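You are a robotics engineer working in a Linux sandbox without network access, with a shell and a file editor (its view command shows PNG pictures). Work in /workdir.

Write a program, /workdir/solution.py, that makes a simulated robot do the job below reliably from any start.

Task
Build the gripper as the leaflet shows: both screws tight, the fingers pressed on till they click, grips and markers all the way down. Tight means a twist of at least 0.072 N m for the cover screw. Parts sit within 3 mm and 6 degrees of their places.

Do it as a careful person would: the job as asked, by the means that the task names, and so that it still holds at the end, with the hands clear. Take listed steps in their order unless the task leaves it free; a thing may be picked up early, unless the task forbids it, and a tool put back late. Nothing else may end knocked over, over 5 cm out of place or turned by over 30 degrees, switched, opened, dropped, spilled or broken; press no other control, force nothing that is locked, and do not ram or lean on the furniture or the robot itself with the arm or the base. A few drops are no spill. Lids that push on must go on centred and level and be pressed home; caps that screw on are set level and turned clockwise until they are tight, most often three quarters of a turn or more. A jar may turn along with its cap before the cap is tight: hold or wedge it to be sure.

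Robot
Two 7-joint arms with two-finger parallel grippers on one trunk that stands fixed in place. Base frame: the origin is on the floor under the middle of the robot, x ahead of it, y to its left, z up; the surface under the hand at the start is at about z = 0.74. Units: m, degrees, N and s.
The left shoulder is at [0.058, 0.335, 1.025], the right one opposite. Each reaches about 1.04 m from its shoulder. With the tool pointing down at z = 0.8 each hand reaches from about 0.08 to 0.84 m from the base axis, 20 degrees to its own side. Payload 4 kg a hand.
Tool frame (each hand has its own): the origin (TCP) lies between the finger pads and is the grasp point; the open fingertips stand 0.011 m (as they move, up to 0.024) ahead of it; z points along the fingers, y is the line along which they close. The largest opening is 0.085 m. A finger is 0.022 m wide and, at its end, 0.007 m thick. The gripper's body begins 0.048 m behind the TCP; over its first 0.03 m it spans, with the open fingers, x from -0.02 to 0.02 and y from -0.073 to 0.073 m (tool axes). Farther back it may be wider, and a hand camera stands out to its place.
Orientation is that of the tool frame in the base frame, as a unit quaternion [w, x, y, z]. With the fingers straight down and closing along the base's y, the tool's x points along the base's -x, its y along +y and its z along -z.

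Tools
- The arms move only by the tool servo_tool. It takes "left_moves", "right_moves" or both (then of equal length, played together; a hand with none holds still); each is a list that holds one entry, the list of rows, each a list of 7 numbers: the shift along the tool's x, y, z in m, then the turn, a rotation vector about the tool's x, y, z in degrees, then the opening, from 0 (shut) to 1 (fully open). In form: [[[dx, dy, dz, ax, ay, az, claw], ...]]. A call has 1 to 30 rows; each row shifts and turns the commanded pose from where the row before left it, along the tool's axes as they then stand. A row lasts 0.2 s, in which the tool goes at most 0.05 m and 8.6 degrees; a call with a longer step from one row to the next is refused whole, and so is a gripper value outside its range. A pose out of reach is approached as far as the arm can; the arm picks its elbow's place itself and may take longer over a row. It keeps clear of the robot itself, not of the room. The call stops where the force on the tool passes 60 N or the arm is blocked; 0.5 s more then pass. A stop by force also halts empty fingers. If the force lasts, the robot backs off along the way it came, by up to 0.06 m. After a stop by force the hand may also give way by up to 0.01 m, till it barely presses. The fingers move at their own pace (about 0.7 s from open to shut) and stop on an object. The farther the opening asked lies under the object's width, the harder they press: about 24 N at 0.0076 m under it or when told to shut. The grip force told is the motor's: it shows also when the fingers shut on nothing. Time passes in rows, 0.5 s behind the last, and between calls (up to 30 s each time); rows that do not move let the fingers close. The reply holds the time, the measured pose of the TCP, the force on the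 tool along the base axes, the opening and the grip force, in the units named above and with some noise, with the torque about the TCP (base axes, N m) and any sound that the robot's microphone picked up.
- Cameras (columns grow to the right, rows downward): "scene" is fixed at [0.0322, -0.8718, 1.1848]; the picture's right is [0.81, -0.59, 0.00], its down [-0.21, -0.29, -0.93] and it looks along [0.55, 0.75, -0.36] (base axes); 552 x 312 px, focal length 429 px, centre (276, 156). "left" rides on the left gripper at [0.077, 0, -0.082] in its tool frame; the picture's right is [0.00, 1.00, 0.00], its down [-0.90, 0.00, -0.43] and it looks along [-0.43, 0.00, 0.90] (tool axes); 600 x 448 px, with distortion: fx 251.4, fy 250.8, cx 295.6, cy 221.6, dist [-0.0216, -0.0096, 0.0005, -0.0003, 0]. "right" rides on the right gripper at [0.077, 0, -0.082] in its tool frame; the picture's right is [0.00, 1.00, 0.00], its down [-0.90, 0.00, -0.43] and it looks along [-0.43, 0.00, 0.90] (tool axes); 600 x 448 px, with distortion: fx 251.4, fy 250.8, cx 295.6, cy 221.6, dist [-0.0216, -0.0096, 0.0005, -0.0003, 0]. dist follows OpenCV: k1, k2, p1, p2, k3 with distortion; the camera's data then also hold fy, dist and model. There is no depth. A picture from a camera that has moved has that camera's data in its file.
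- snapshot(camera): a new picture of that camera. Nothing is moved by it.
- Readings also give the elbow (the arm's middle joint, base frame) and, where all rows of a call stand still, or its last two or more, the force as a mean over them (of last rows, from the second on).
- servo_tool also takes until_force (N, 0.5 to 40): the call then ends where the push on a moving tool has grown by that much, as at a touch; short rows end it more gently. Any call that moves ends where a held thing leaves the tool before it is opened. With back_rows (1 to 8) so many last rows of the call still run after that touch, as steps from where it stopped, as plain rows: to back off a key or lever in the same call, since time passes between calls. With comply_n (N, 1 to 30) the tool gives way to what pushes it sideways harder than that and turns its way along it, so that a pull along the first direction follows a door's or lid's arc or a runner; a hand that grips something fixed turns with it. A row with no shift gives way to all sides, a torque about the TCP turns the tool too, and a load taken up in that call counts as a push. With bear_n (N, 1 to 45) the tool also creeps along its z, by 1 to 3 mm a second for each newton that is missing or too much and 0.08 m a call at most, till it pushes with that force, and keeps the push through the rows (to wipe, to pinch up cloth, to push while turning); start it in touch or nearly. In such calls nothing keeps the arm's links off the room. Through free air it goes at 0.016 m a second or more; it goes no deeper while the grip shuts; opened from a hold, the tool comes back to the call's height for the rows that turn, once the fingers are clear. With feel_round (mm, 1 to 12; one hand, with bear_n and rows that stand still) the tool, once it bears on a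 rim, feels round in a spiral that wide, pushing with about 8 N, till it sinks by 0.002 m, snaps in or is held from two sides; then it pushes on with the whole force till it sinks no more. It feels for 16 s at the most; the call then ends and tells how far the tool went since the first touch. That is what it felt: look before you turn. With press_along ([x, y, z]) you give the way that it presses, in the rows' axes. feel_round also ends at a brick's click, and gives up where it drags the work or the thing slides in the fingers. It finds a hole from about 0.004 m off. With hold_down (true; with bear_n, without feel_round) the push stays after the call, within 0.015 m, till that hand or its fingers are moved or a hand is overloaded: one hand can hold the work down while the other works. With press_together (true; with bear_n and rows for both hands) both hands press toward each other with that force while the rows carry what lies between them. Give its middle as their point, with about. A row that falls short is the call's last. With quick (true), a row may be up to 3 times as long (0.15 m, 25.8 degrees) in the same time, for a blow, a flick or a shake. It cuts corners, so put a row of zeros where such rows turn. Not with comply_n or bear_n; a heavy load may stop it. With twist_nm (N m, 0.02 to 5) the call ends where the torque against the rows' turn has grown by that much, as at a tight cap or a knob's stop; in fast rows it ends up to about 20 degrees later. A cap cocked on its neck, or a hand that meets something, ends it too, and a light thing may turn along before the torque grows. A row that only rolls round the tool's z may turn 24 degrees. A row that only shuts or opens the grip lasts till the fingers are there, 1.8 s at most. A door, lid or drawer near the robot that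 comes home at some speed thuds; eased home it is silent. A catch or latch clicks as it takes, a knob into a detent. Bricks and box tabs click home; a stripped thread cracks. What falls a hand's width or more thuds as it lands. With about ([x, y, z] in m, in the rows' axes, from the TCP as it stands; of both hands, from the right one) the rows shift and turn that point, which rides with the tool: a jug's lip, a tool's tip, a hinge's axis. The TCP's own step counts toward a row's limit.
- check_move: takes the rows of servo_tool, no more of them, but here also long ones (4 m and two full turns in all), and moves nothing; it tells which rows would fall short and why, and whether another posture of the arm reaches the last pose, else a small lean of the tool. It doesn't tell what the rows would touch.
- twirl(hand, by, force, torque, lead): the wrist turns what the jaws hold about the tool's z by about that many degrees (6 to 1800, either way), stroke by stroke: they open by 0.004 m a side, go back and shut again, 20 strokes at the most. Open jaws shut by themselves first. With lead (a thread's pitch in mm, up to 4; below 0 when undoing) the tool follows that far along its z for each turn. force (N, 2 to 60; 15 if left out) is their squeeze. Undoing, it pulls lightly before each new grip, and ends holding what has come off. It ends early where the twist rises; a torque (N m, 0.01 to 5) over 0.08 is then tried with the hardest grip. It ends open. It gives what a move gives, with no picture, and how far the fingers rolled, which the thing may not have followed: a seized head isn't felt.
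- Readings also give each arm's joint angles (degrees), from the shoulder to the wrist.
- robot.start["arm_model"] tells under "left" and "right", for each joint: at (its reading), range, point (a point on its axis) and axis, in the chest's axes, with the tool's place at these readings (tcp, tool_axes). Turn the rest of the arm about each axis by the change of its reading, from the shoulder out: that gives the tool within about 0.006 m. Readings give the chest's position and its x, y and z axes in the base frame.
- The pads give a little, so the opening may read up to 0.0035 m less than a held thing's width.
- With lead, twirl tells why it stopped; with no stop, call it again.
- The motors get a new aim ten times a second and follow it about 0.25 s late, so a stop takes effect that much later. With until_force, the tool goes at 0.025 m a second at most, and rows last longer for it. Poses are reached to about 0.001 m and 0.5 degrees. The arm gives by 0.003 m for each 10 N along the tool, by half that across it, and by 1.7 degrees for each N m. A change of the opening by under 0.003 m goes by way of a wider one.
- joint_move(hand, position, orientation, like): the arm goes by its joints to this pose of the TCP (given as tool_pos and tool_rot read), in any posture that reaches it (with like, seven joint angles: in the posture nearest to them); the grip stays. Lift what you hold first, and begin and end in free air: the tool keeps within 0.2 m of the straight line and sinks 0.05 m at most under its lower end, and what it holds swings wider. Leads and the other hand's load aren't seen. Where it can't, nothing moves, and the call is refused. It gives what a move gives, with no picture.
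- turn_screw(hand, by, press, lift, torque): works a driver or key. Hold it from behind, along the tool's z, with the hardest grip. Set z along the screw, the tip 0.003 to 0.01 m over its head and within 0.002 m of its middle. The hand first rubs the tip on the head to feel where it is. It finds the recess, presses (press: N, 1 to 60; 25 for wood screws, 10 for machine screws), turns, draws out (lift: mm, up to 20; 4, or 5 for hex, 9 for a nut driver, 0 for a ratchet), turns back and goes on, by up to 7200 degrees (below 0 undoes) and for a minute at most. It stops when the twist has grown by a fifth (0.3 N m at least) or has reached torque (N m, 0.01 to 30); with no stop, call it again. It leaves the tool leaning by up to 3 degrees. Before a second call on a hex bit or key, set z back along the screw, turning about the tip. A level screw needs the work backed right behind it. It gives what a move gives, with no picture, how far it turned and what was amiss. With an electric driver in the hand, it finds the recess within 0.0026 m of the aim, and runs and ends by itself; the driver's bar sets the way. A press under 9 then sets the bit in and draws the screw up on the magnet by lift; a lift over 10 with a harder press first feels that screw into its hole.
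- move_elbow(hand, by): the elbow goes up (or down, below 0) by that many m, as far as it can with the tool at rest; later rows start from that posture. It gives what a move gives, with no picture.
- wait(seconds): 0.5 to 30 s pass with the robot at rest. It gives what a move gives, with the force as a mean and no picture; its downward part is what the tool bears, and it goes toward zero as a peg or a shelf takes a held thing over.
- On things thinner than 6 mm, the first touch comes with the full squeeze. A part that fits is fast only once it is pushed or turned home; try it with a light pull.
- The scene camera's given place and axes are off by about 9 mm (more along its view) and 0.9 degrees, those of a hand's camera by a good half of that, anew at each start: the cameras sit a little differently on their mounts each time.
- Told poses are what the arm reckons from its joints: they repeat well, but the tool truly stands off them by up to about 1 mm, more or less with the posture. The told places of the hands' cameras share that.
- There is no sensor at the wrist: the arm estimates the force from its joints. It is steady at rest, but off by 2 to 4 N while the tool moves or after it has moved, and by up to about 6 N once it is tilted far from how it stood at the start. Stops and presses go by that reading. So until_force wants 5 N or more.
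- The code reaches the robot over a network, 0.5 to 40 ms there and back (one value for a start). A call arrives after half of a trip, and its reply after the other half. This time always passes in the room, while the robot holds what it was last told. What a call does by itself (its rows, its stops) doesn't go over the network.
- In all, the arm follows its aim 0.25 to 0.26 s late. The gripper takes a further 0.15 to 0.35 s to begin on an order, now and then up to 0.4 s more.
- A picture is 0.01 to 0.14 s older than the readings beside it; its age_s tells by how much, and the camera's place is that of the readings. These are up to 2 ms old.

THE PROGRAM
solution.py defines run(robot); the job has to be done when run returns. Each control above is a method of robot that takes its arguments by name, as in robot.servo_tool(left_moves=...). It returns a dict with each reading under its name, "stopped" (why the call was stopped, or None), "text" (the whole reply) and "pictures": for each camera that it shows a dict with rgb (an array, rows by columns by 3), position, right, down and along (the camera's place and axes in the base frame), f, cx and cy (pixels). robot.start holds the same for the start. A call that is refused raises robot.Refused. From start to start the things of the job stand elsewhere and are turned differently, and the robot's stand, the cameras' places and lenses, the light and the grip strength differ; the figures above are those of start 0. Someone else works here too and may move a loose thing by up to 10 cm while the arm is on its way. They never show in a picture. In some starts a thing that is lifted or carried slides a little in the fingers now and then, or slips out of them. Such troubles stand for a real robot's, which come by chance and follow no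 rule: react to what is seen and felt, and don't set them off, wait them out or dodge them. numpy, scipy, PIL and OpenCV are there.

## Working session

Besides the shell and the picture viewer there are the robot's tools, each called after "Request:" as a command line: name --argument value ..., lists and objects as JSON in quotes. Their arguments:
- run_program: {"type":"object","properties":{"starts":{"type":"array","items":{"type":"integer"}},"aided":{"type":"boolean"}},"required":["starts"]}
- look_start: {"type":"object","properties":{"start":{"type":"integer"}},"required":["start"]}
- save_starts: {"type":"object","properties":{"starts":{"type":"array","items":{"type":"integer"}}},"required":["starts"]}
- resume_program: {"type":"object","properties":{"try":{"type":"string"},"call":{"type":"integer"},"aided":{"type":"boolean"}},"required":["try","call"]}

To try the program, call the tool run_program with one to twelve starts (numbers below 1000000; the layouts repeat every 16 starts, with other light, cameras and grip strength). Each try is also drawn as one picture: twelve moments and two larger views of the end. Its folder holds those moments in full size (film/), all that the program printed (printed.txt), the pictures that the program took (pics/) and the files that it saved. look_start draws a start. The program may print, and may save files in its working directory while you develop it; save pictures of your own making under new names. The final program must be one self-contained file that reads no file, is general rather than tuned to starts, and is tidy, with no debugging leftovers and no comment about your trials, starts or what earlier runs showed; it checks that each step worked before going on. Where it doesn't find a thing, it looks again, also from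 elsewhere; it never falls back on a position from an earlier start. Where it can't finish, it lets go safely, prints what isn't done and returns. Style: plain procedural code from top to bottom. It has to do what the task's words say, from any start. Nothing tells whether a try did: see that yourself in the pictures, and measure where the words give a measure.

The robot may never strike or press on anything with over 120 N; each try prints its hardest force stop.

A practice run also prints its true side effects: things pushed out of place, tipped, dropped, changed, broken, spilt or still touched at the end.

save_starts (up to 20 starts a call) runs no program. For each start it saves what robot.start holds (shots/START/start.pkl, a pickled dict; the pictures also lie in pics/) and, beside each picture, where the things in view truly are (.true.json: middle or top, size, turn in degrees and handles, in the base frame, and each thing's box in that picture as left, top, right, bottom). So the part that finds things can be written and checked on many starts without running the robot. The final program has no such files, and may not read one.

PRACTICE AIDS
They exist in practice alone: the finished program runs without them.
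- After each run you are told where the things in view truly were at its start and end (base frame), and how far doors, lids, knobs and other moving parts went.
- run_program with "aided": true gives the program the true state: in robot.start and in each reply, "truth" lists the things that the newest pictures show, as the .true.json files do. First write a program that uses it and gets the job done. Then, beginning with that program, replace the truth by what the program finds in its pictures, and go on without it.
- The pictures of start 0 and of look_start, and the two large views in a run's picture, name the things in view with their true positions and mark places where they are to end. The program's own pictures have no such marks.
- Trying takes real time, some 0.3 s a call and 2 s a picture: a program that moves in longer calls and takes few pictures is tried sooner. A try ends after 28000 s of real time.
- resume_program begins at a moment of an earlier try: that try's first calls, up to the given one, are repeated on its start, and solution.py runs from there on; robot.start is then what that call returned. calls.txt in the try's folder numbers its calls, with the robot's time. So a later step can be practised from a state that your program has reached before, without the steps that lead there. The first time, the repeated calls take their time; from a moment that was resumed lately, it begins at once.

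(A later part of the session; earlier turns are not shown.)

```bash
cd /workdir && cat src/a_geom.py src/b_motion.py src/z_run.py
```

```text
"""Builds the data gripper of the leaflet, guided by the two hand cameras."""
import functools
import itertools

import cv2
import numpy as np
from scipy import ndimage, spatial
from scipy.spatial.transform import Rotation

MM = 0.001
HANDS = ("left", "right")
FULL_WIDTH = 0.0853
TOOTH = 4.712 * MM
JAW = 36 * MM
COVER_TOP = 60.4 * MM
SHAFT = 184 * MM
TIGHT = 0.095
UP = np.array([0.0, 0.0, 1.0])
BENCH = np.array([[0.24, -0.62], [1.0, 0.52]])
CELL = 0.004
world = {}


class Trouble(Exception):
    """A step did not work; the caller may try it again."""


# ---------------------------------------------------------------- poses

def pose(rot=None, at=(0, 0, 0)):
    T = np.eye(4)
    T[:3, :3] = np.eye(3) if rot is None else rot
    T[:3, 3] = at
    return T


def shift(x=0.0, y=0.0, z=0.0):
    return pose(None, (x, y, z))


def turn(axis, degrees):
    return twist(np.r_[0, 0, 0, np.eye(3)["xyz".index(axis)] * np.radians(degrees)])


def twist(d):
    return pose(cv2.Rodrigues(np.asarray(d[3:], float))[0], d[:3])


def untwist(T):
    return np.r_[T[:3, 3], Rotation.from_matrix(T[:3, :3]).as_rotvec()]


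def inv(T):
    return pose(T[:3, :3].T, -T[:3, :3].T @ T[:3, 3])


def moved(T, points):
    return np.asarray(points) @ T[:3, :3].T + T[:3, 3]


def squared(axes):
    """The rotation matrix nearest to three rounded axes."""
    return Rotation.from_matrix(np.array(axes).T).as_matrix()


def told_camera(picture):
    return pose(squared([picture["right"], picture["down"], picture["along"]]), picture["position"])


def angle(A, B):
    """Degrees between the orientations of two poses."""
    return np.degrees(np.arccos(np.clip((np.sum(A[:3, :3] * B[:3, :3]) - 1) / 2, -1, 1)))


def lean(A, B=np.eye(4)):
    """Degrees between the z axes of two poses."""
    return np.degrees(np.arccos(np.clip(A[:3, 2] @ B[:3, 2], -1, 1)))


def heading(T):
    return np.degrees(np.arctan2(T[1, 0], T[0, 0]))


def norm(v):
    return np.linalg.norm(v, axis=-1)


def unit(v):
    return v / (norm(v)[..., None] + 1e-12)


DOWN = turn("y", 180)
LYING = shift(z=7.2 * MM) @ turn("y", 86.9)  # how the screwdriver rests on the table


def tool_down(at, yaw=0.0, tilt=0.0):
    """Fingers down at a point. At yaw 0 the camera is on the robot's side; tilt points the fingers away from it."""
    return shift(*at) @ turn("z", yaw) @ turn("y", -tilt) @ DOWN


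# ---------------------------------------------------------------- the arms

def setup(robot):
    start = robot.start
    chest = pose(np.array(start["chest axes"]).T, start["chest position"])
    world.update(robot=robot, reading=start, arm={}, aim={}, claw={}, told_mount={}, mount={}, held={},
                 shapes=make_shapes(), things=[], built=[], last_seen={}, doubts=[], snaps=0, table=0.739)
    world["shapes"]["shell"] = world["shapes"]["housing"]
    for hand in HANDS:
        told = start["arm_model"][hand]
        tcp = chest @ pose(squared(told["tool_axes"]), told["tcp"])
        world["arm"][hand] = dict(at=np.array(told["at"]), range=np.array(told["range"]), tcp=tcp,
                                  point=moved(chest, told["point"]), axis=unit(told["axis"] @ chest[:3, :3].T))
        world["told_mount"][hand] = world["mount"][hand] = inv(tcp) @ told_camera(start["pictures"][hand])
        world["aim"][hand], world["claw"][hand], world["held"][hand] = tool(hand), 1.0, None


def act(control, **args):
    try:
        world["reading"] = getattr(world["robot"], control)(**args)
    except world["robot"].Refused as refusal:
        raise Trouble("the robot refused a call: " + str(refusal))
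    world["snaps"] += any(line.startswith("heard") and "snap" in line for line in world["reading"]["text"].split("\n"))
    return world["reading"]


def tool(hand):
    w, x, y, z = world["reading"][hand + "_tool_rot"]
    return pose(Rotation.from_quat([x, y, z, w]).as_matrix(), world["reading"][hand + "_tool_pos"])


def joints(hand):
    return np.array(world["reading"][hand + "_joint angles"], float)


def width(hand):
    return world["reading"][hand + "_gripper_width"]


def shoulder(hand):
    return world["arm"][hand]["point"][1]


def other(hand):
    return HANDS[1 - HANDS.index(hand)]


def forward(hand, q):
    """The tool's pose at these joint angles, and the joints' axes and points."""
    arm, T, axes, points = world["arm"][hand], np.eye(4), [], []
    for point, axis, change in zip(arm["point"], arm["axis"], np.radians(q - arm["at"])):
        axes.append(T[:3, :3] @ axis)
        points.append(T[:3, :3] @ point + T[:3, 3])
        rot = cv2.Rodrigues(axis * change)[0]
        T = T @ pose(rot, point - rot @ point)
    return T @ arm["tcp"], np.array(axes), np.array(points)


def follow(hand, q, path):
    """Predicts the joint angles at the end of a path, and rates how awkward it is (inf: out of reach)."""
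    low, high = world["arm"][hand]["range"].T
    awkward = 0.0
    for goal in path + path[-1:] * 2:
        T, axes, points = forward(hand, q)
        jacobian = np.r_[np.cross(axes, T[:3, 3] - points).T, axes.T]
        error = np.r_[goal[:3, 3] - T[:3, 3], cv2.Rodrigues(goal[:3, :3] @ T[:3, :3].T)[0].ravel()]
        for _ in range(2):
            step = np.degrees(jacobian.T @ np.linalg.solve(jacobian @ jacobian.T + 1e-4 * np.eye(6), error))
            free = (q + step > low) & (q + step < high)
            if free.all():
                break
            jacobian = jacobian * free
        q = np.clip(q + step, low, high)
        if norm(error[:3]) > 0.08 or q[3] < 8 or abs(q[2]) > 110:
            return q, np.inf
        margin = min((q - low).min(), (high - q).min())
        awkward = max(awkward, max(0, 12 - margin) / 6 + max(0, 36 - q[3]) ** 2 / 100 + max(0, abs(q[2]) - 55) / 20)
    return q, awkward if norm(error[:3]) < 0.003 and norm(error[3:]) < 0.02 else np.inf


def between(A, B, step=0.04, degrees=8.0):
    d = untwist(inv(A) @ B)
    n = int(max(1, np.ceil(norm(d[:3]) / step), np.ceil(np.degrees(norm(d[3:])) / degrees)))
    return [A @ twist(d * k / n) for k in range(1, n + 1)]


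def swing(A, B, extra):
    """A straight way from A to B that turns about the vertical, by extra degrees more than it has to."""
    rot = B[:3, :3] @ A[:3, :3].T
    spin = np.degrees(np.arctan2(rot[1, 0] - rot[0, 1], rot[0, 0] + rot[1, 1]))
    rest = untwist(inv(A) @ turn("z", -spin) @ B) * [0, 0, 0, 1, 1, 1]
    spin += extra
    n = int(max(1, np.ceil(norm(B[:3, 3] - A[:3, 3]) / 0.045), np.ceil((abs(spin) + np.degrees(norm(rest))) / 8.4)))
    return [pose((turn("z", spin * k / n) @ A @ twist(rest * k / n))[:3, :3], A[:3, 3] + (B[:3, 3] - A[:3, 3]) * k / n)
            for k in range(1, n + 1)]


def play(hand, path, opening=None, still=0, **options):
    """Sends a hand along a list of poses, with one opening for all or one for each. Returns why it stopped short, or None."""
    poses = [world["aim"][hand]] + path
    poses += poses[-1:] * still
    claws = np.broadcast_to(world["claw"][hand] if opening is None else np.clip(np.divide(opening, FULL_WIDTH), 0, 1), len(poses) - 1)
    rows = [[*(untwist(inv(A) @ B) * np.repeat([1, 180 / np.pi], 3)).round(9).tolist(), float(claw)]
            for A, B, claw in zip(poses, poses[1:], claws)]
    world["claw"][hand], why = claws[-1], None
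    for k in range(0, len(rows), 30):
        reply = act("servo_tool", **{hand + "_moves": [rows[k:k + 30]]}, **options)
        why = reply["stopped"] or ("out of reach" if "out of reach" in reply["text"] else None)
        world["aim"][hand] = tool(hand) if why or "bear_n" in options else poses[min(k + 30, len(rows))]
        load = world["held"][hand]
        if load and width(hand) < load["wide"] - 0.004:
            world["held"][hand], world["last_seen"][load["kind"]] = None, tool(hand) @ load["in_hand"]
            raise Trouble("the " + load["kind"] + " slipped out of the fingers")
        if why:
            break
    return why


def trust_reading(hand, share, turning=True):
    """Moves the remembered aim by a share of the way to where the tool is read to be."""
    off = untwist(inv(world["aim"][hand]) @ tool(hand))
    if norm(off[:3]) > 2 * MM or np.degrees(norm(off[3:])) > 1:
        share, turning = 1.0, True
    world["aim"][hand] = world["aim"][hand] @ twist(off * share * np.repeat([1, turning], 3))


def move(hand, goal, opening=None, step=0.04, **options):
    return play(hand, between(world["aim"][hand], goal, step), opening, **options)


def settle(hand, goal, within=0.25 * MM):
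    """Goes to a pose nearby, and corrects what the joints' friction leaves of the way of the TCP or of the load's foot."""
    point = world["held"][hand]["in_hand"][:3, 3] if world["held"][hand] else np.zeros(3)
    why = move(hand, goal, step=0.015, still=1)
    for _ in range(4):
        error = moved(tool(hand), point) - moved(goal, point)
        if why or norm(error * [1, 1, 0.5]) < within:
            break
        world["aim"][hand] = shift(*error * (0.6 if norm(error) < 2 * MM else 1)) @ world["aim"][hand]
        why = move(hand, goal, still=1)
    return why


def raised(T, z):
    return shift(z=max(0.0, z - T[2, 3])) @ T


def brushing(hand, path, mate):
    """Rates how near a hand and its load come on a way to the leaflet, or to the other hand at the pose mate."""
    points, load = hand_shape(width(hand) + 0.01)["corners"][::5], world["held"][hand]
    if load:
        points = np.r_[points, moved(load["in_hand"], shape(load)["corners"][::3])]
    swept, room = np.concatenate([moved(T, points) for T in path[::-2]]), 0.03
    tall = [(shape(thing), thing["pose"], 0.0) for thing in loose("leaflet")]
    for model, T, margin in tall + [(hand_shape(width(other(hand))), mate, 0.01)] * (mate is not None):
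        near = moved(inv(T), swept)
        near = near[((near > model["corners"].min(0) - 0.04) & (near < model["corners"].max(0) + 0.04)).all(1)]
        if len(near):
            room = min(room, distance(model["hull"], near).min() - margin)
    return crowding(room, 0.02)


def route(hand, goal, z, mate=None):
    """The cost and the poses of the handiest way up to a height, across, and down to a goal."""
    start = world["aim"][hand]
    A, B = raised(start, z), raised(goal, z)
    rise = between(start, A) if A[2, 3] > start[2, 3] + MM else []
    sink = between(B, goal) if B[2, 3] > goal[2, 3] + MM else []
    best = np.inf, None
    for extra in (0, 360, -360):
        path = rise + swing(A, B, extra) + sink
        if len(path) / 40 < best[0] and len(path) < len(rise + sink) + 52:
            cost = len(path) / 40 + follow(hand, joints(hand), path)[1]
            if cost < best[0]:
                best = cheapest([best, (cost + brushing(hand, path[len(rise):], mate), path)])
    return best


def raise_elbow(hand, sunk=30):
    """Brings an elbow that has sunk to one side back over the arm."""
    if abs(joints(hand)[2]) > sunk:
        act("move_elbow", hand=hand, by=0.2)
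        world["aim"][hand] = tool(hand)


def travel(hand, goal, z, opening=None):
    path = route(hand, goal, z, tool(other(hand)))[1]
    if path is None:
        raise Trouble("the arm cannot get there")
    why = play(hand, path, opening, still=1)
    if why:
        raise Trouble("the arm was stopped on its way: " + why)
    trust_reading(hand, 0.5)


def bearing(hand, at):
    """The direction from a shoulder to a point, in degrees."""
    return np.degrees(np.arctan2(at[1] - shoulder(hand)[1], at[0] - shoulder(hand)[0]))


def handiest(hand, goals, z):
    """Of several (cost, pose) options, the pose that is cheapest together with the way to it."""
    best = np.inf, None
    for cost, goal in sorted(goals, key=lambda option: option[0]):
        if cost < best[0]:
            best = cheapest([best, (cost + route(hand, goal, z, tool(other(hand)))[0], goal)])
    if best[1] is None:
        raise Trouble("the arm cannot get there")
    return best[1]


def park(hand):
    at = shoulder(hand) * [0, 1.3, 0] + [0.45, 0, 1.02]
    if norm(tool(hand)[:3, 3] - at) > 0.02:
        z = carrying(hand) + 0.02
        travel(hand, handiest(hand, [(0.3 * (yaw < 90), tool_down(at, yaw)) for yaw in range(-45, 270, 45)], z), z)
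    raise_elbow(hand)
# ---------------------------------------------------------------- the job

def build():
    survey()
    servo = insist(add, "servo", None, shift(z=8.05 * MM))
    pinion = insist(add, "pinion", servo, shift(z=34.1 * MM))
    lag = np.radians((heading(pinion["seat"]) + 180 / 14) % (360 / 14) - 180 / 14) * 10.5 * MM
    racks = [insist(add, "rack", None, turn("z", yaw) @ shift(lag - JAW, 0, 42.3 * MM)) for yaw in (0, 180)]
    cover = insist(add, "cover", None, shift(z=52.7 * MM))
    screws = [insist(add, "screw", cover, shift(x * MM, 0, -4 * MM)) for x in (60, -60)]
    for screw in screws:
        insist(drive, screw)
    insist(put_back)
    fingers = [insist(add, "finger", rack, shift(z=19.4 * MM)) for rack in racks]
    for finger in fingers:
        insist(add, "grip", finger, shift(2.23 * MM, 0, 36 * MM))
    for finger, yaw in zip(fingers, (0, 180)):
        insist(add, "marker", finger, shift(-21.1 * MM, 0, 13.6 * MM) @ turn("z", yaw))


def run(robot):
    setup(robot)
    try:
        build()
    except Trouble as trouble:
        print("Not finished:", trouble)
        recover()
    for hand in HANDS:
        park(hand)
```

Request:
resume_program --try "042_start6" --call 417 --aided true

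```text
start 6: the program ran to its end; ended at 1110 s after 252 calls; force stops 0; side effects: gr driver is still touched; picture: runs/044_start6/film.png
truly, at the start (base frame, m): gripper housing middle [0.586, -0.069, 0.766], turned -175.0 degrees; servo middle [0.617, 0.064, 0.762], turned -55.0 degrees; pinion middle [0.717, -0.276, 0.745], turned 20.0 degrees; jaw rack middle [0.565, -0.181, 0.757], turned 2.0 degrees; jaw rack middle [0.425, -0.255, 0.756], turned -169.0 degrees; slotted cover middle [0.363, 0.082, 0.742], turned -151.0 degrees; finger grip middle [0.364, -0.015, 0.75], turned -33.0 degrees; finger marker middle [0.526, -0.239, 0.749], turned -144.0 degrees; finger grip middle [0.511, -0.138, 0.752], turned -25.0 degrees; finger marker middle [0.671, -0.181, 0.749], turned 44.0 degrees; cover screw middle [0.602, -0.367, 0.75], turned -3.0 degrees; gripper finger middle [0.427, -0.102, 0.765], turned 157.0 degrees; gripper finger middle [0.722, -0.149, 0.767], turned -14.0 degrees; cross screwdriver middle [0.668, -0.429, 0.755], turned -167.0 degrees
truly, at the end (base frame, m): gripper housing middle [0.509, -0.004, 0.766], turned -88.0 degrees; servo middle [0.509, -0.004, 0.77], turned -88.0 degrees; jaw rack middle [0.503, 0.002, 0.799], turned -88.0 degrees; jaw rack middle [0.515, -0.012, 0.799], turned 92.0 degrees; slotted cover middle [0.508, -0.004, 0.797], turned -88.0 degrees; finger grip middle [0.364, -0.015, 0.75], turned -33.0 degrees; finger marker middle [0.526, -0.239, 0.749], turned -144.0 degrees; finger grip middle [0.511, -0.138, 0.752], turned -25.0 degrees; finger marker middle [0.671, -0.181, 0.749], turned 44.0 degrees; cover screw middle [0.511, -0.064, 0.799], turned 171.0 degrees; gripper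 finger middle [0.427, -0.102, 0.765], turned 157.0 degrees; gripper finger middle [0.722, -0.149, 0.767], turned -14.0 degrees; cross screwdriver middle [0.508, -0.062, 0.933], turned -172.0 degrees; rover battery middle [0.509, -0.63, 0.753], turned -90.0 degrees; rover deck middle [0.649, -0.605, 0.748], turned -90.0 degrees; leaflet middle [0.867, -0.135, 0.873], turned -91.0 degrees
stopped []
```

```bash
cd /workdir && cat src/h_work.py
```

```text
# ---------------------------------------------------------------- taking and putting

def shut_on(hand, wide, opening):
    """Shuts the fingers. Tells whether they hold something of this width; if not, they open again."""
    play(hand, [], 0.0, still=2)
    say("width", width(hand), wide, world["reading"][hand + "_grasp_force"])
    if -3.5 * MM < width(hand) - wide < 2 * MM:
        return True
    play(hand, [], opening, still=2)
    return False


def grasp(thing, hand, G, wide, opening):
    """Looks at a thing from close by and shuts the fingers on it."""
    planned = thing["pose"]
    travel(hand, planned @ G @ shift(z=-0.065), cruise(), opening)
    above = look(hand)
    confirm(thing, above)
    if angle(planned, thing["pose"]) > 25 or clearance(thing["pose"] @ G, opening, thing) < 0:
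        raise Trouble("the " + thing["kind"] + " needs another grasp")
    move(hand, thing["pose"] @ G @ shift(z=-0.06))
    if move(hand, thing["pose"] @ G @ shift(z=-0.003), step=0.005, until_force=9, still=1):
        raise Trouble("something is in the fingers' way")
    between_pads = look(hand)
    T, support = measure(thing, [above, between_pads])
    say("between", thing, T, support)
    if present(thing, [between_pads], T) < 0.28:
        forget(thing)
        raise Trouble("the " + thing["kind"] + " has been moved")
    thing["pose"] = T
    settle(hand, T @ G, 0.4 * MM)
    if not shut_on(hand, wide, opening):
        forget(thing)
        raise Trouble("the fingers did not close on the " + thing["kind"])


def take(hand, thing, G):
    """Notes that a hand now holds a thing, which its pads have centred and squared."""
    pads = shift(z=0.015)
    off = untwist(inv(tool(hand) @ pads) @ thing["pose"] @ G @ pads)
    thing.update(in_hand=pads @ twist(off * [1, 0, 1, 0, 1, 0]) @ inv(G @ pads), wide=width(hand))
    world["held"][hand] = thing


def pick(thing, rest, hand, G, wide, opening):
    """Takes a thing up; rest is the way up in which it can be put down again."""
    park(other(hand))
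    grasp(thing, hand, G, wide, opening)
    take(hand, thing, G)
    forget(thing)
    thing["rest"] = rest
    move(hand, shift(z=0.02) @ world["aim"][hand], step=0.007)


def let_go(hand):
    world["held"][hand] = None
    play(hand, [], width(hand) + 0.008, still=2)
    move(hand, shift(z=0.021) @ world["aim"][hand], step=0.007)


def footprint(thing):
    """Points that cover a thing on its site: the housing lies crosswise there, other things any way round."""
    if thing["kind"] == "housing":
        return table_grid((-0.029, -0.071), (0.03, 0.072), 0, 0.0142).reshape(-1, 3)
    radius = norm(np.ptp(moved(thing["rest"], shape(thing)["corners"]), axis=0)[:2]) / 2
    return np.concatenate([ring(disc(share * radius / MM), 0) for share in (0.3, 0.7, 1)])


def set_down(hand):
    """Puts what a hand holds on a free spot of the table."""
    thing = world["held"][hand]
    spot, centre = best_site(footprint(thing))[1], middle(dict(thing, pose=thing["rest"])) * [1, 1, 0]
    ends = [shift(*spot) @ turn("z", yaw) @ shift(*-centre) @ thing["rest"] @ inv(thing["in_hand"])
            for yaw in ((90, 270) if thing["kind"] == "housing" else range(0, 360, 30))]
    above = handiest(hand, [(crowding(clearance(T, thing["wide"] + 0.008), 0.02), shift(z=0.015) @ T)
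                            for T in ends if in_reach(hand, T)], cruise())
    lay(hand, shift(z=-0.015) @ above @ thing["in_hand"])


def lay(hand, end):
    """Lowers what a hand holds onto the table, at a given pose, and lets go."""
    thing = world["held"][hand]
    travel(hand, shift(z=0.015) @ end @ inv(thing["in_hand"]), max(cruise(), min(tool(hand)[2, 3], cruise() + 0.05)))
    if thing["kind"] != "screw":
        check_hold(hand, look(hand))
    move(hand, shift(z=0.006) @ end @ inv(thing["in_hand"]), step=0.005)
    move(hand, shift(z=-0.005) @ end @ inv(thing["in_hand"]), step=0.001, until_force=5, still=1)
    thing["pose"] = level(thing, tool(hand) @ thing["in_hand"])
    say("set_down", thing, tool(hand) @ thing["in_hand"], 0)
    let_go(hand)
    world["things"].append(thing)


def plan_move(thing):
    """The cost, the next rest and the grasp for moving a thing: to stand upright if that can be, else nearer to that."""
    pinches = sum(PINCHES[thing["kind"]], [])
    for rest in sorted(rests_of(thing["kind"]), key=lean):
        if lean(rest) < max(1, lean(thing["rest"]) - 45):
            cost, plan = plan_grasp(thing, holds(thing, pinches, range(-165, 181, 15), [thing["rest"], rest]), lambda *_: 0)
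            if plan:
                return cost, rest, plan
    return np.inf, None, None


def shift_aside(thing):
    _, rest, plan = plan_move(thing)
    if plan is None:
        doubt(thing)
        raise Trouble("the fingers cannot get at the " + thing["kind"])
    pick(thing, rest, *plan)
    set_down(plan[0])


def recover():
    """After a trouble: puts down the parts that the hands hold and draws them back."""
    for hand in HANDS:
        try:
            if world["held"][hand]:
                move(hand, raised(world["aim"][hand], carrying(hand)), step=0.01)
                if world["held"][hand]["kind"] != "screwdriver":
                    set_down(hand)
            elif tool(hand)[2, 3] < cruise():
                let_go(hand)
        except Trouble as trouble:
            say("recover", str(trouble))


def insist(step, *args, tries=8):
    """Tries a step until it works."""
    for _ in range(tries - 1):
        try:
            return step(*args)
        except Trouble as trouble:
            say("TROUBLE", str(trouble))
            recover()
    return step(*args)


def place_housing():
    """Makes sure that the housing stands crosswise on a flat spot that both hands reach."""
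    if not loose("housing"):
        search("housing")
    work = housing()
    if "site" not in work or norm(work["site"] - middle(work)) > 0.02:
        points = footprint(work)
        here = site_costs(work["pose"][None, :3, 3], moved(turn("z", heading(work["pose"]) - 90), points), work)[0]
        if here + 8 * work["pose"][0, 0] ** 2 + lean(work["pose"]) / 5 > best_site(points, work)[0] + 2.5:
            shift_aside(work)
        work["site"] = middle(work)


# ---------------------------------------------------------------- fitting the parts

# how far each part travels from its first touch to its seat (mm), the push that takes it home (N),
# and the height over its seat (mm) from which on it counts as caught on something
FITS = dict(servo=(45, 10, 3), pinion=(10, 10, 2.6), rack=(10.5, 9, 3.6), cover=(23.5, 10, 2.6), screw=(11.7, 7, 2.4),
            finger=(14.5, 25, 2.6), grip=(18.5, 16, 2.2), marker=(9, 14, 2.2))


def seat_of(kind, parent, place):
    """Where a part belongs, in the housing's axes; place is given in the axes of its parent, if it has one."""
    entry = shift(z=FITS[kind][0] * MM)
    return upright(parent["seat"] @ place @ entry) @ inv(entry) if parent else place


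def fetch(kind, seat):
    """Takes up a part so that it can be fitted, by way of another spot if need be. Returns the hand."""
    depth = FITS[kind][0] * MM
    tilts, sunk = (range(-60, 61, 15), shift(z=-depth)) if kind == "screw" else ([0], np.eye(4))
    for attempt in range(4):
        if not loose(kind):
            search(kind)
        for hand in HANDS:
            raise_elbow(hand)
        options = [(*plan_grasp(thing, holds(thing, PINCHES[kind][0], tilts, [thing["rest"], sunk]),
                                lambda hand, G, wide: plan_seat(hand, kind, G, wide, seat, depth)[0]), thing) for thing in loose(kind)]
        cost, plan, thing = cheapest(options)
        say("plan", kind, cost, plan and (plan[0], plan[2:], round(lean(plan[1], DOWN))))
        detour, nearest = cheapest((plan_move(one)[0] + 2.5 + 3 * attempt, one) for one in loose(kind)) if cost > 4 else (np.inf, None)
        if cost < detour:
            pick(thing, np.eye(4), *plan)
            return plan[0]
        shift_aside(nearest)
    raise Trouble("the " + kind + " cannot be taken the right way")


def tool_over(hand, seat, height):
    """The tool's pose that puts the part in its fingers at a height over a seat."""
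    return housing()["pose"] @ seat @ shift(z=height) @ inv(world["held"][hand]["in_hand"])


def height_over(hand, seat):
    return (inv(housing()["pose"] @ seat) @ tool(hand) @ world["held"][hand]["in_hand"])[2, 3]


def take_aim(hand, parent, place):
    """Looks at the part and its seat from the side and from just over it. Returns the seat."""
    kind, pictures = world["held"][hand]["kind"], []
    depth = FITS[kind][0] * MM
    for height, aside in ((0.04, 0.065 if kind == "cover" else 0.04), (0.008, 0)):
        goal = tool_over(hand, seat_of(kind, parent, place), depth + height)
        if pictures:
            move(hand, raised(goal, tool(hand)[2, 3]))
            move(hand, goal, still=1)
        else:
            travel(hand, raised(goal @ shift(y=aside), cruise()), cruise())
        pictures.append(look(hand))
        if kind != "screw":
            check_hold(hand, pictures[-1])
        check_work(pictures)
        if parent:
            check_train(parent["root"], pictures)
    return seat_of(kind, parent, place)


def sink(hand, seat, height, force):
    """Lowers the part to a height over its seat, or until it bears with a force. Returns the height that it got to."""
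    goal = tool_over(hand, seat, height)
    if force > 7:
        goal = shift(z=goal[2, 3] - world["aim"][hand][2, 3]) @ world["aim"][hand]
    move(hand, goal, step=0.0011, until_force=force, still=1)
    say("down", hand, seat)
    return height_over(hand, seat)


def lower_home(hand, seat, feeling):
    """Lowers the part into its seat and presses it home, feeling round for the way in if need be. Tells whether it got there."""
    kind, snaps = world["held"][hand]["kind"], world["snaps"]
    depth, push, caught = np.multiply(FITS[kind], [MM, 1, MM])
    settle(hand, tool_over(hand, seat, depth + 0.0015))
    say("entry", hand, seat)
    if sink(hand, seat, -0.002, 7) > 0.0016 or push > 10:
        sink(hand, seat, -push * 0.0006, push)
    if (feeling or push > 10) and height_over(hand, seat) > caught and world["snaps"] == snaps:
        play(hand, [], still=2, bear_n=min(push, 10), feel_round=2.5)
        say("felt", hand, seat)
        sink(hand, seat, -push * 0.0006, push)
    return height_over(hand, seat) < caught or kind == "finger" and world["snaps"] > snaps


def peck(hand, seat, rim):
    """Tries spots round a seat until the screw's tip sinks under a rim's height. Returns that spot, or None."""
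    for k, radius in enumerate([0] + [0.7] * 5 + [1.3] * 8):
        spot = shift(radius * MM * np.cos(2.5 * k), radius * MM * np.sin(2.5 * k)) @ seat
        move(hand, shift(z=rim + 0.0018 - height_over(hand, seat)) @ world["aim"][hand])
        settle(hand, tool_over(hand, spot, rim + 0.0018), 0.35 * MM)
        say("entry", hand, seat)
        if sink(hand, spot, -0.002, 7) < rim - 0.0018:
            return spot
    return None


def feel_tip(hand, beside):
    """Touches the cover with the tip of what a hand holds, and measures from there where that tip is."""
    thing, spot = world["held"][hand], shift(*beside[:2, 3], COVER_TOP) @ turn("z", heading(beside))
    move(hand, tool_over(hand, spot, 0.006), still=1)
    error = sink(hand, spot, -0.007, 7)
    if not -0.006 < error < 0.007:
        raise Trouble("the " + thing["kind"] + " does not meet the cover")
    thing["in_hand"] = thing["in_hand"] @ shift(z=-error)
    check_tip(hand, look(hand))


def thread_in(hand, seat):
    """Finds the cover's hole with the screw's tip, then the housing's. Tells whether it did."""
    feel_tip(hand, shift(y=0.008) @ seat)
    spot = peck(hand, seat, COVER_TOP - seat[2, 3])
    if spot is None or height_over(hand, seat) < 0.002:
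        return spot is not None
    return peck(hand, shift(*over_hole(seat)[:3, 3] - seat[:3, 3]) @ spot, 0.0038) is not None


def over_hole(seat):
    """A screw's seat, put over the nearer of the housing's holes."""
    return shift(np.sign(seat[0, 3]) * 0.06, 0, seat[2, 3])


def centre_jaw(hand, root):
    """Slides a jaw to its place by the part of it that is still between the fingers."""
    rack = world["built"][root]
    for _ in range(4):
        pictures = [look(hand)]
        check_work(pictures)
        check_train(root, pictures)
        error = np.sign(rack["seat"][0, 3]) * JAW - rack["seat"][0, 3]
        if abs(error) < 0.5 * MM:
            break
        move(hand, shift(*housing()["pose"][:3, 0] * error) @ world["aim"][hand], step=0.001, until_force=7, still=1)


def inspect(hand, part, rides):
    """Looks at a fitted part from two sides. Returns the pose that it has on the housing, and how well that fits."""
    start, pictures = world["aim"][hand], []
    for goal in (start @ shift(z=-0.02), raised(start @ shift(y=-0.035), cruise())):
        move(hand, goal, still=1)
        pictures.append(look(hand))
    check_work(pictures)
    if rides:
        check_train(part["root"], pictures)
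    slack = 0.7 if rides else 1.5
    T, support = fit_fitted([part], pictures, part["seat"], [(0, 0, z * MM) for z in (0, 3, 6)], belief([slack, slack, 3], [1.5, 1.5, 3]))
    say("inspect", dict(part, pose=part["seat"]), T, support)
    return T, support


def press_on(hand, part, force):
    """Presses on the top of a fitted part with the shut fingers."""
    corners = shape(part)["corners"]
    top = housing()["pose"] @ part["seat"] @ shift(*corners[corners[:, 2] > corners[:, 2].max() - 0.1 * MM].mean(0))
    goals = [top @ tool_down((0, 0, fingertip(0) + 0.01), yaw) for yaw in range(0, 360, 45)]
    travel(hand, handiest(hand, [(crowding(clearance(T @ shift(z=0.008), 0)), T) for T in goals], cruise()), cruise(), 0.0)
    move(hand, world["aim"][hand] @ shift(z=0.012 + force * 0.0006), step=0.0012, until_force=force, still=1)
    move(hand, raised(world["aim"][hand], top[2, 3] + 0.045), step=0.01)


def seated(part, T, support):
    off = inv(part["seat"]) @ T
    return support > 0.3 and off[2, 3] < FITS[part["kind"]][2] * MM and norm(off[:2, 3]) < 2.5 * MM and lean(off) < 3.5


def check_fit(hand, part, snaps):
    """Makes sure that a part sits, pressing on it if need be; a finger sits once there has been another snap."""
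    kind, rides = part["kind"], world["built"][part["root"]]["kind"] == "rack" != part["kind"]
    T, support = inspect(hand, part, rides)
    if support > 0.3 and (world["snaps"] == snaps if kind == "finger" else not seated(part, T, support)):
        press_on(hand, dict(part, seat=T), FITS[kind][1] + 8)
        T, support = inspect(hand, part, rides)
    if not (world["snaps"] > snaps if kind == "finger" else seated(part, T, support)):
        world["built"].pop()
        rebuild()
        part.update(pose=housing()["pose"] @ T, rest=shift(z=T[2, 3]))
        world["things"].append(part)
        raise Trouble("the " + kind + " does not sit right")
    if not rides:
        part["seat"] = shift(*T[:2, 3], part["seat"][2, 3]) @ turn("z", heading(T))
        rebuild()


def add(kind, parent, place):
    """Fetches a part, fits it and checks that it sits. Returns it."""
    place_housing()
    hand = fetch(kind, seat_of(kind, parent, place))
    part, depth = world["held"][hand], FITS[kind][0] * MM
    S = plan_seat(hand, kind, inv(part["in_hand"]), part["wide"], seat_of(kind, parent, place), depth)[1]
    if S is None:
        raise Trouble("the " + kind + " cannot be fitted as it is held")
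    for attempt in range(3):
        seat, snaps = take_aim(hand, parent, place @ S), world["snaps"]
        if thread_in(hand, seat) if kind == "screw" else lower_home(hand, seat, attempt > 0):
            break
        move(hand, shift(z=depth + 0.01 - height_over(hand, seat)) @ world["aim"][hand], step=0.004)
    else:
        raise Trouble("the " + kind + " does not go in")
    world["held"][hand], rides = None, parent and kind != "screw"
    part.update(seat=over_hole(seat) if kind == "screw" else seat, root=parent["root"] if rides else len(world["built"]))
    world["built"].append(part)
    rebuild()
    if kind == "marker":
        centre_jaw(hand, part["root"])
    let_go(hand)
    if kind != "screw":
        check_fit(hand, part, snaps)
    return part
```

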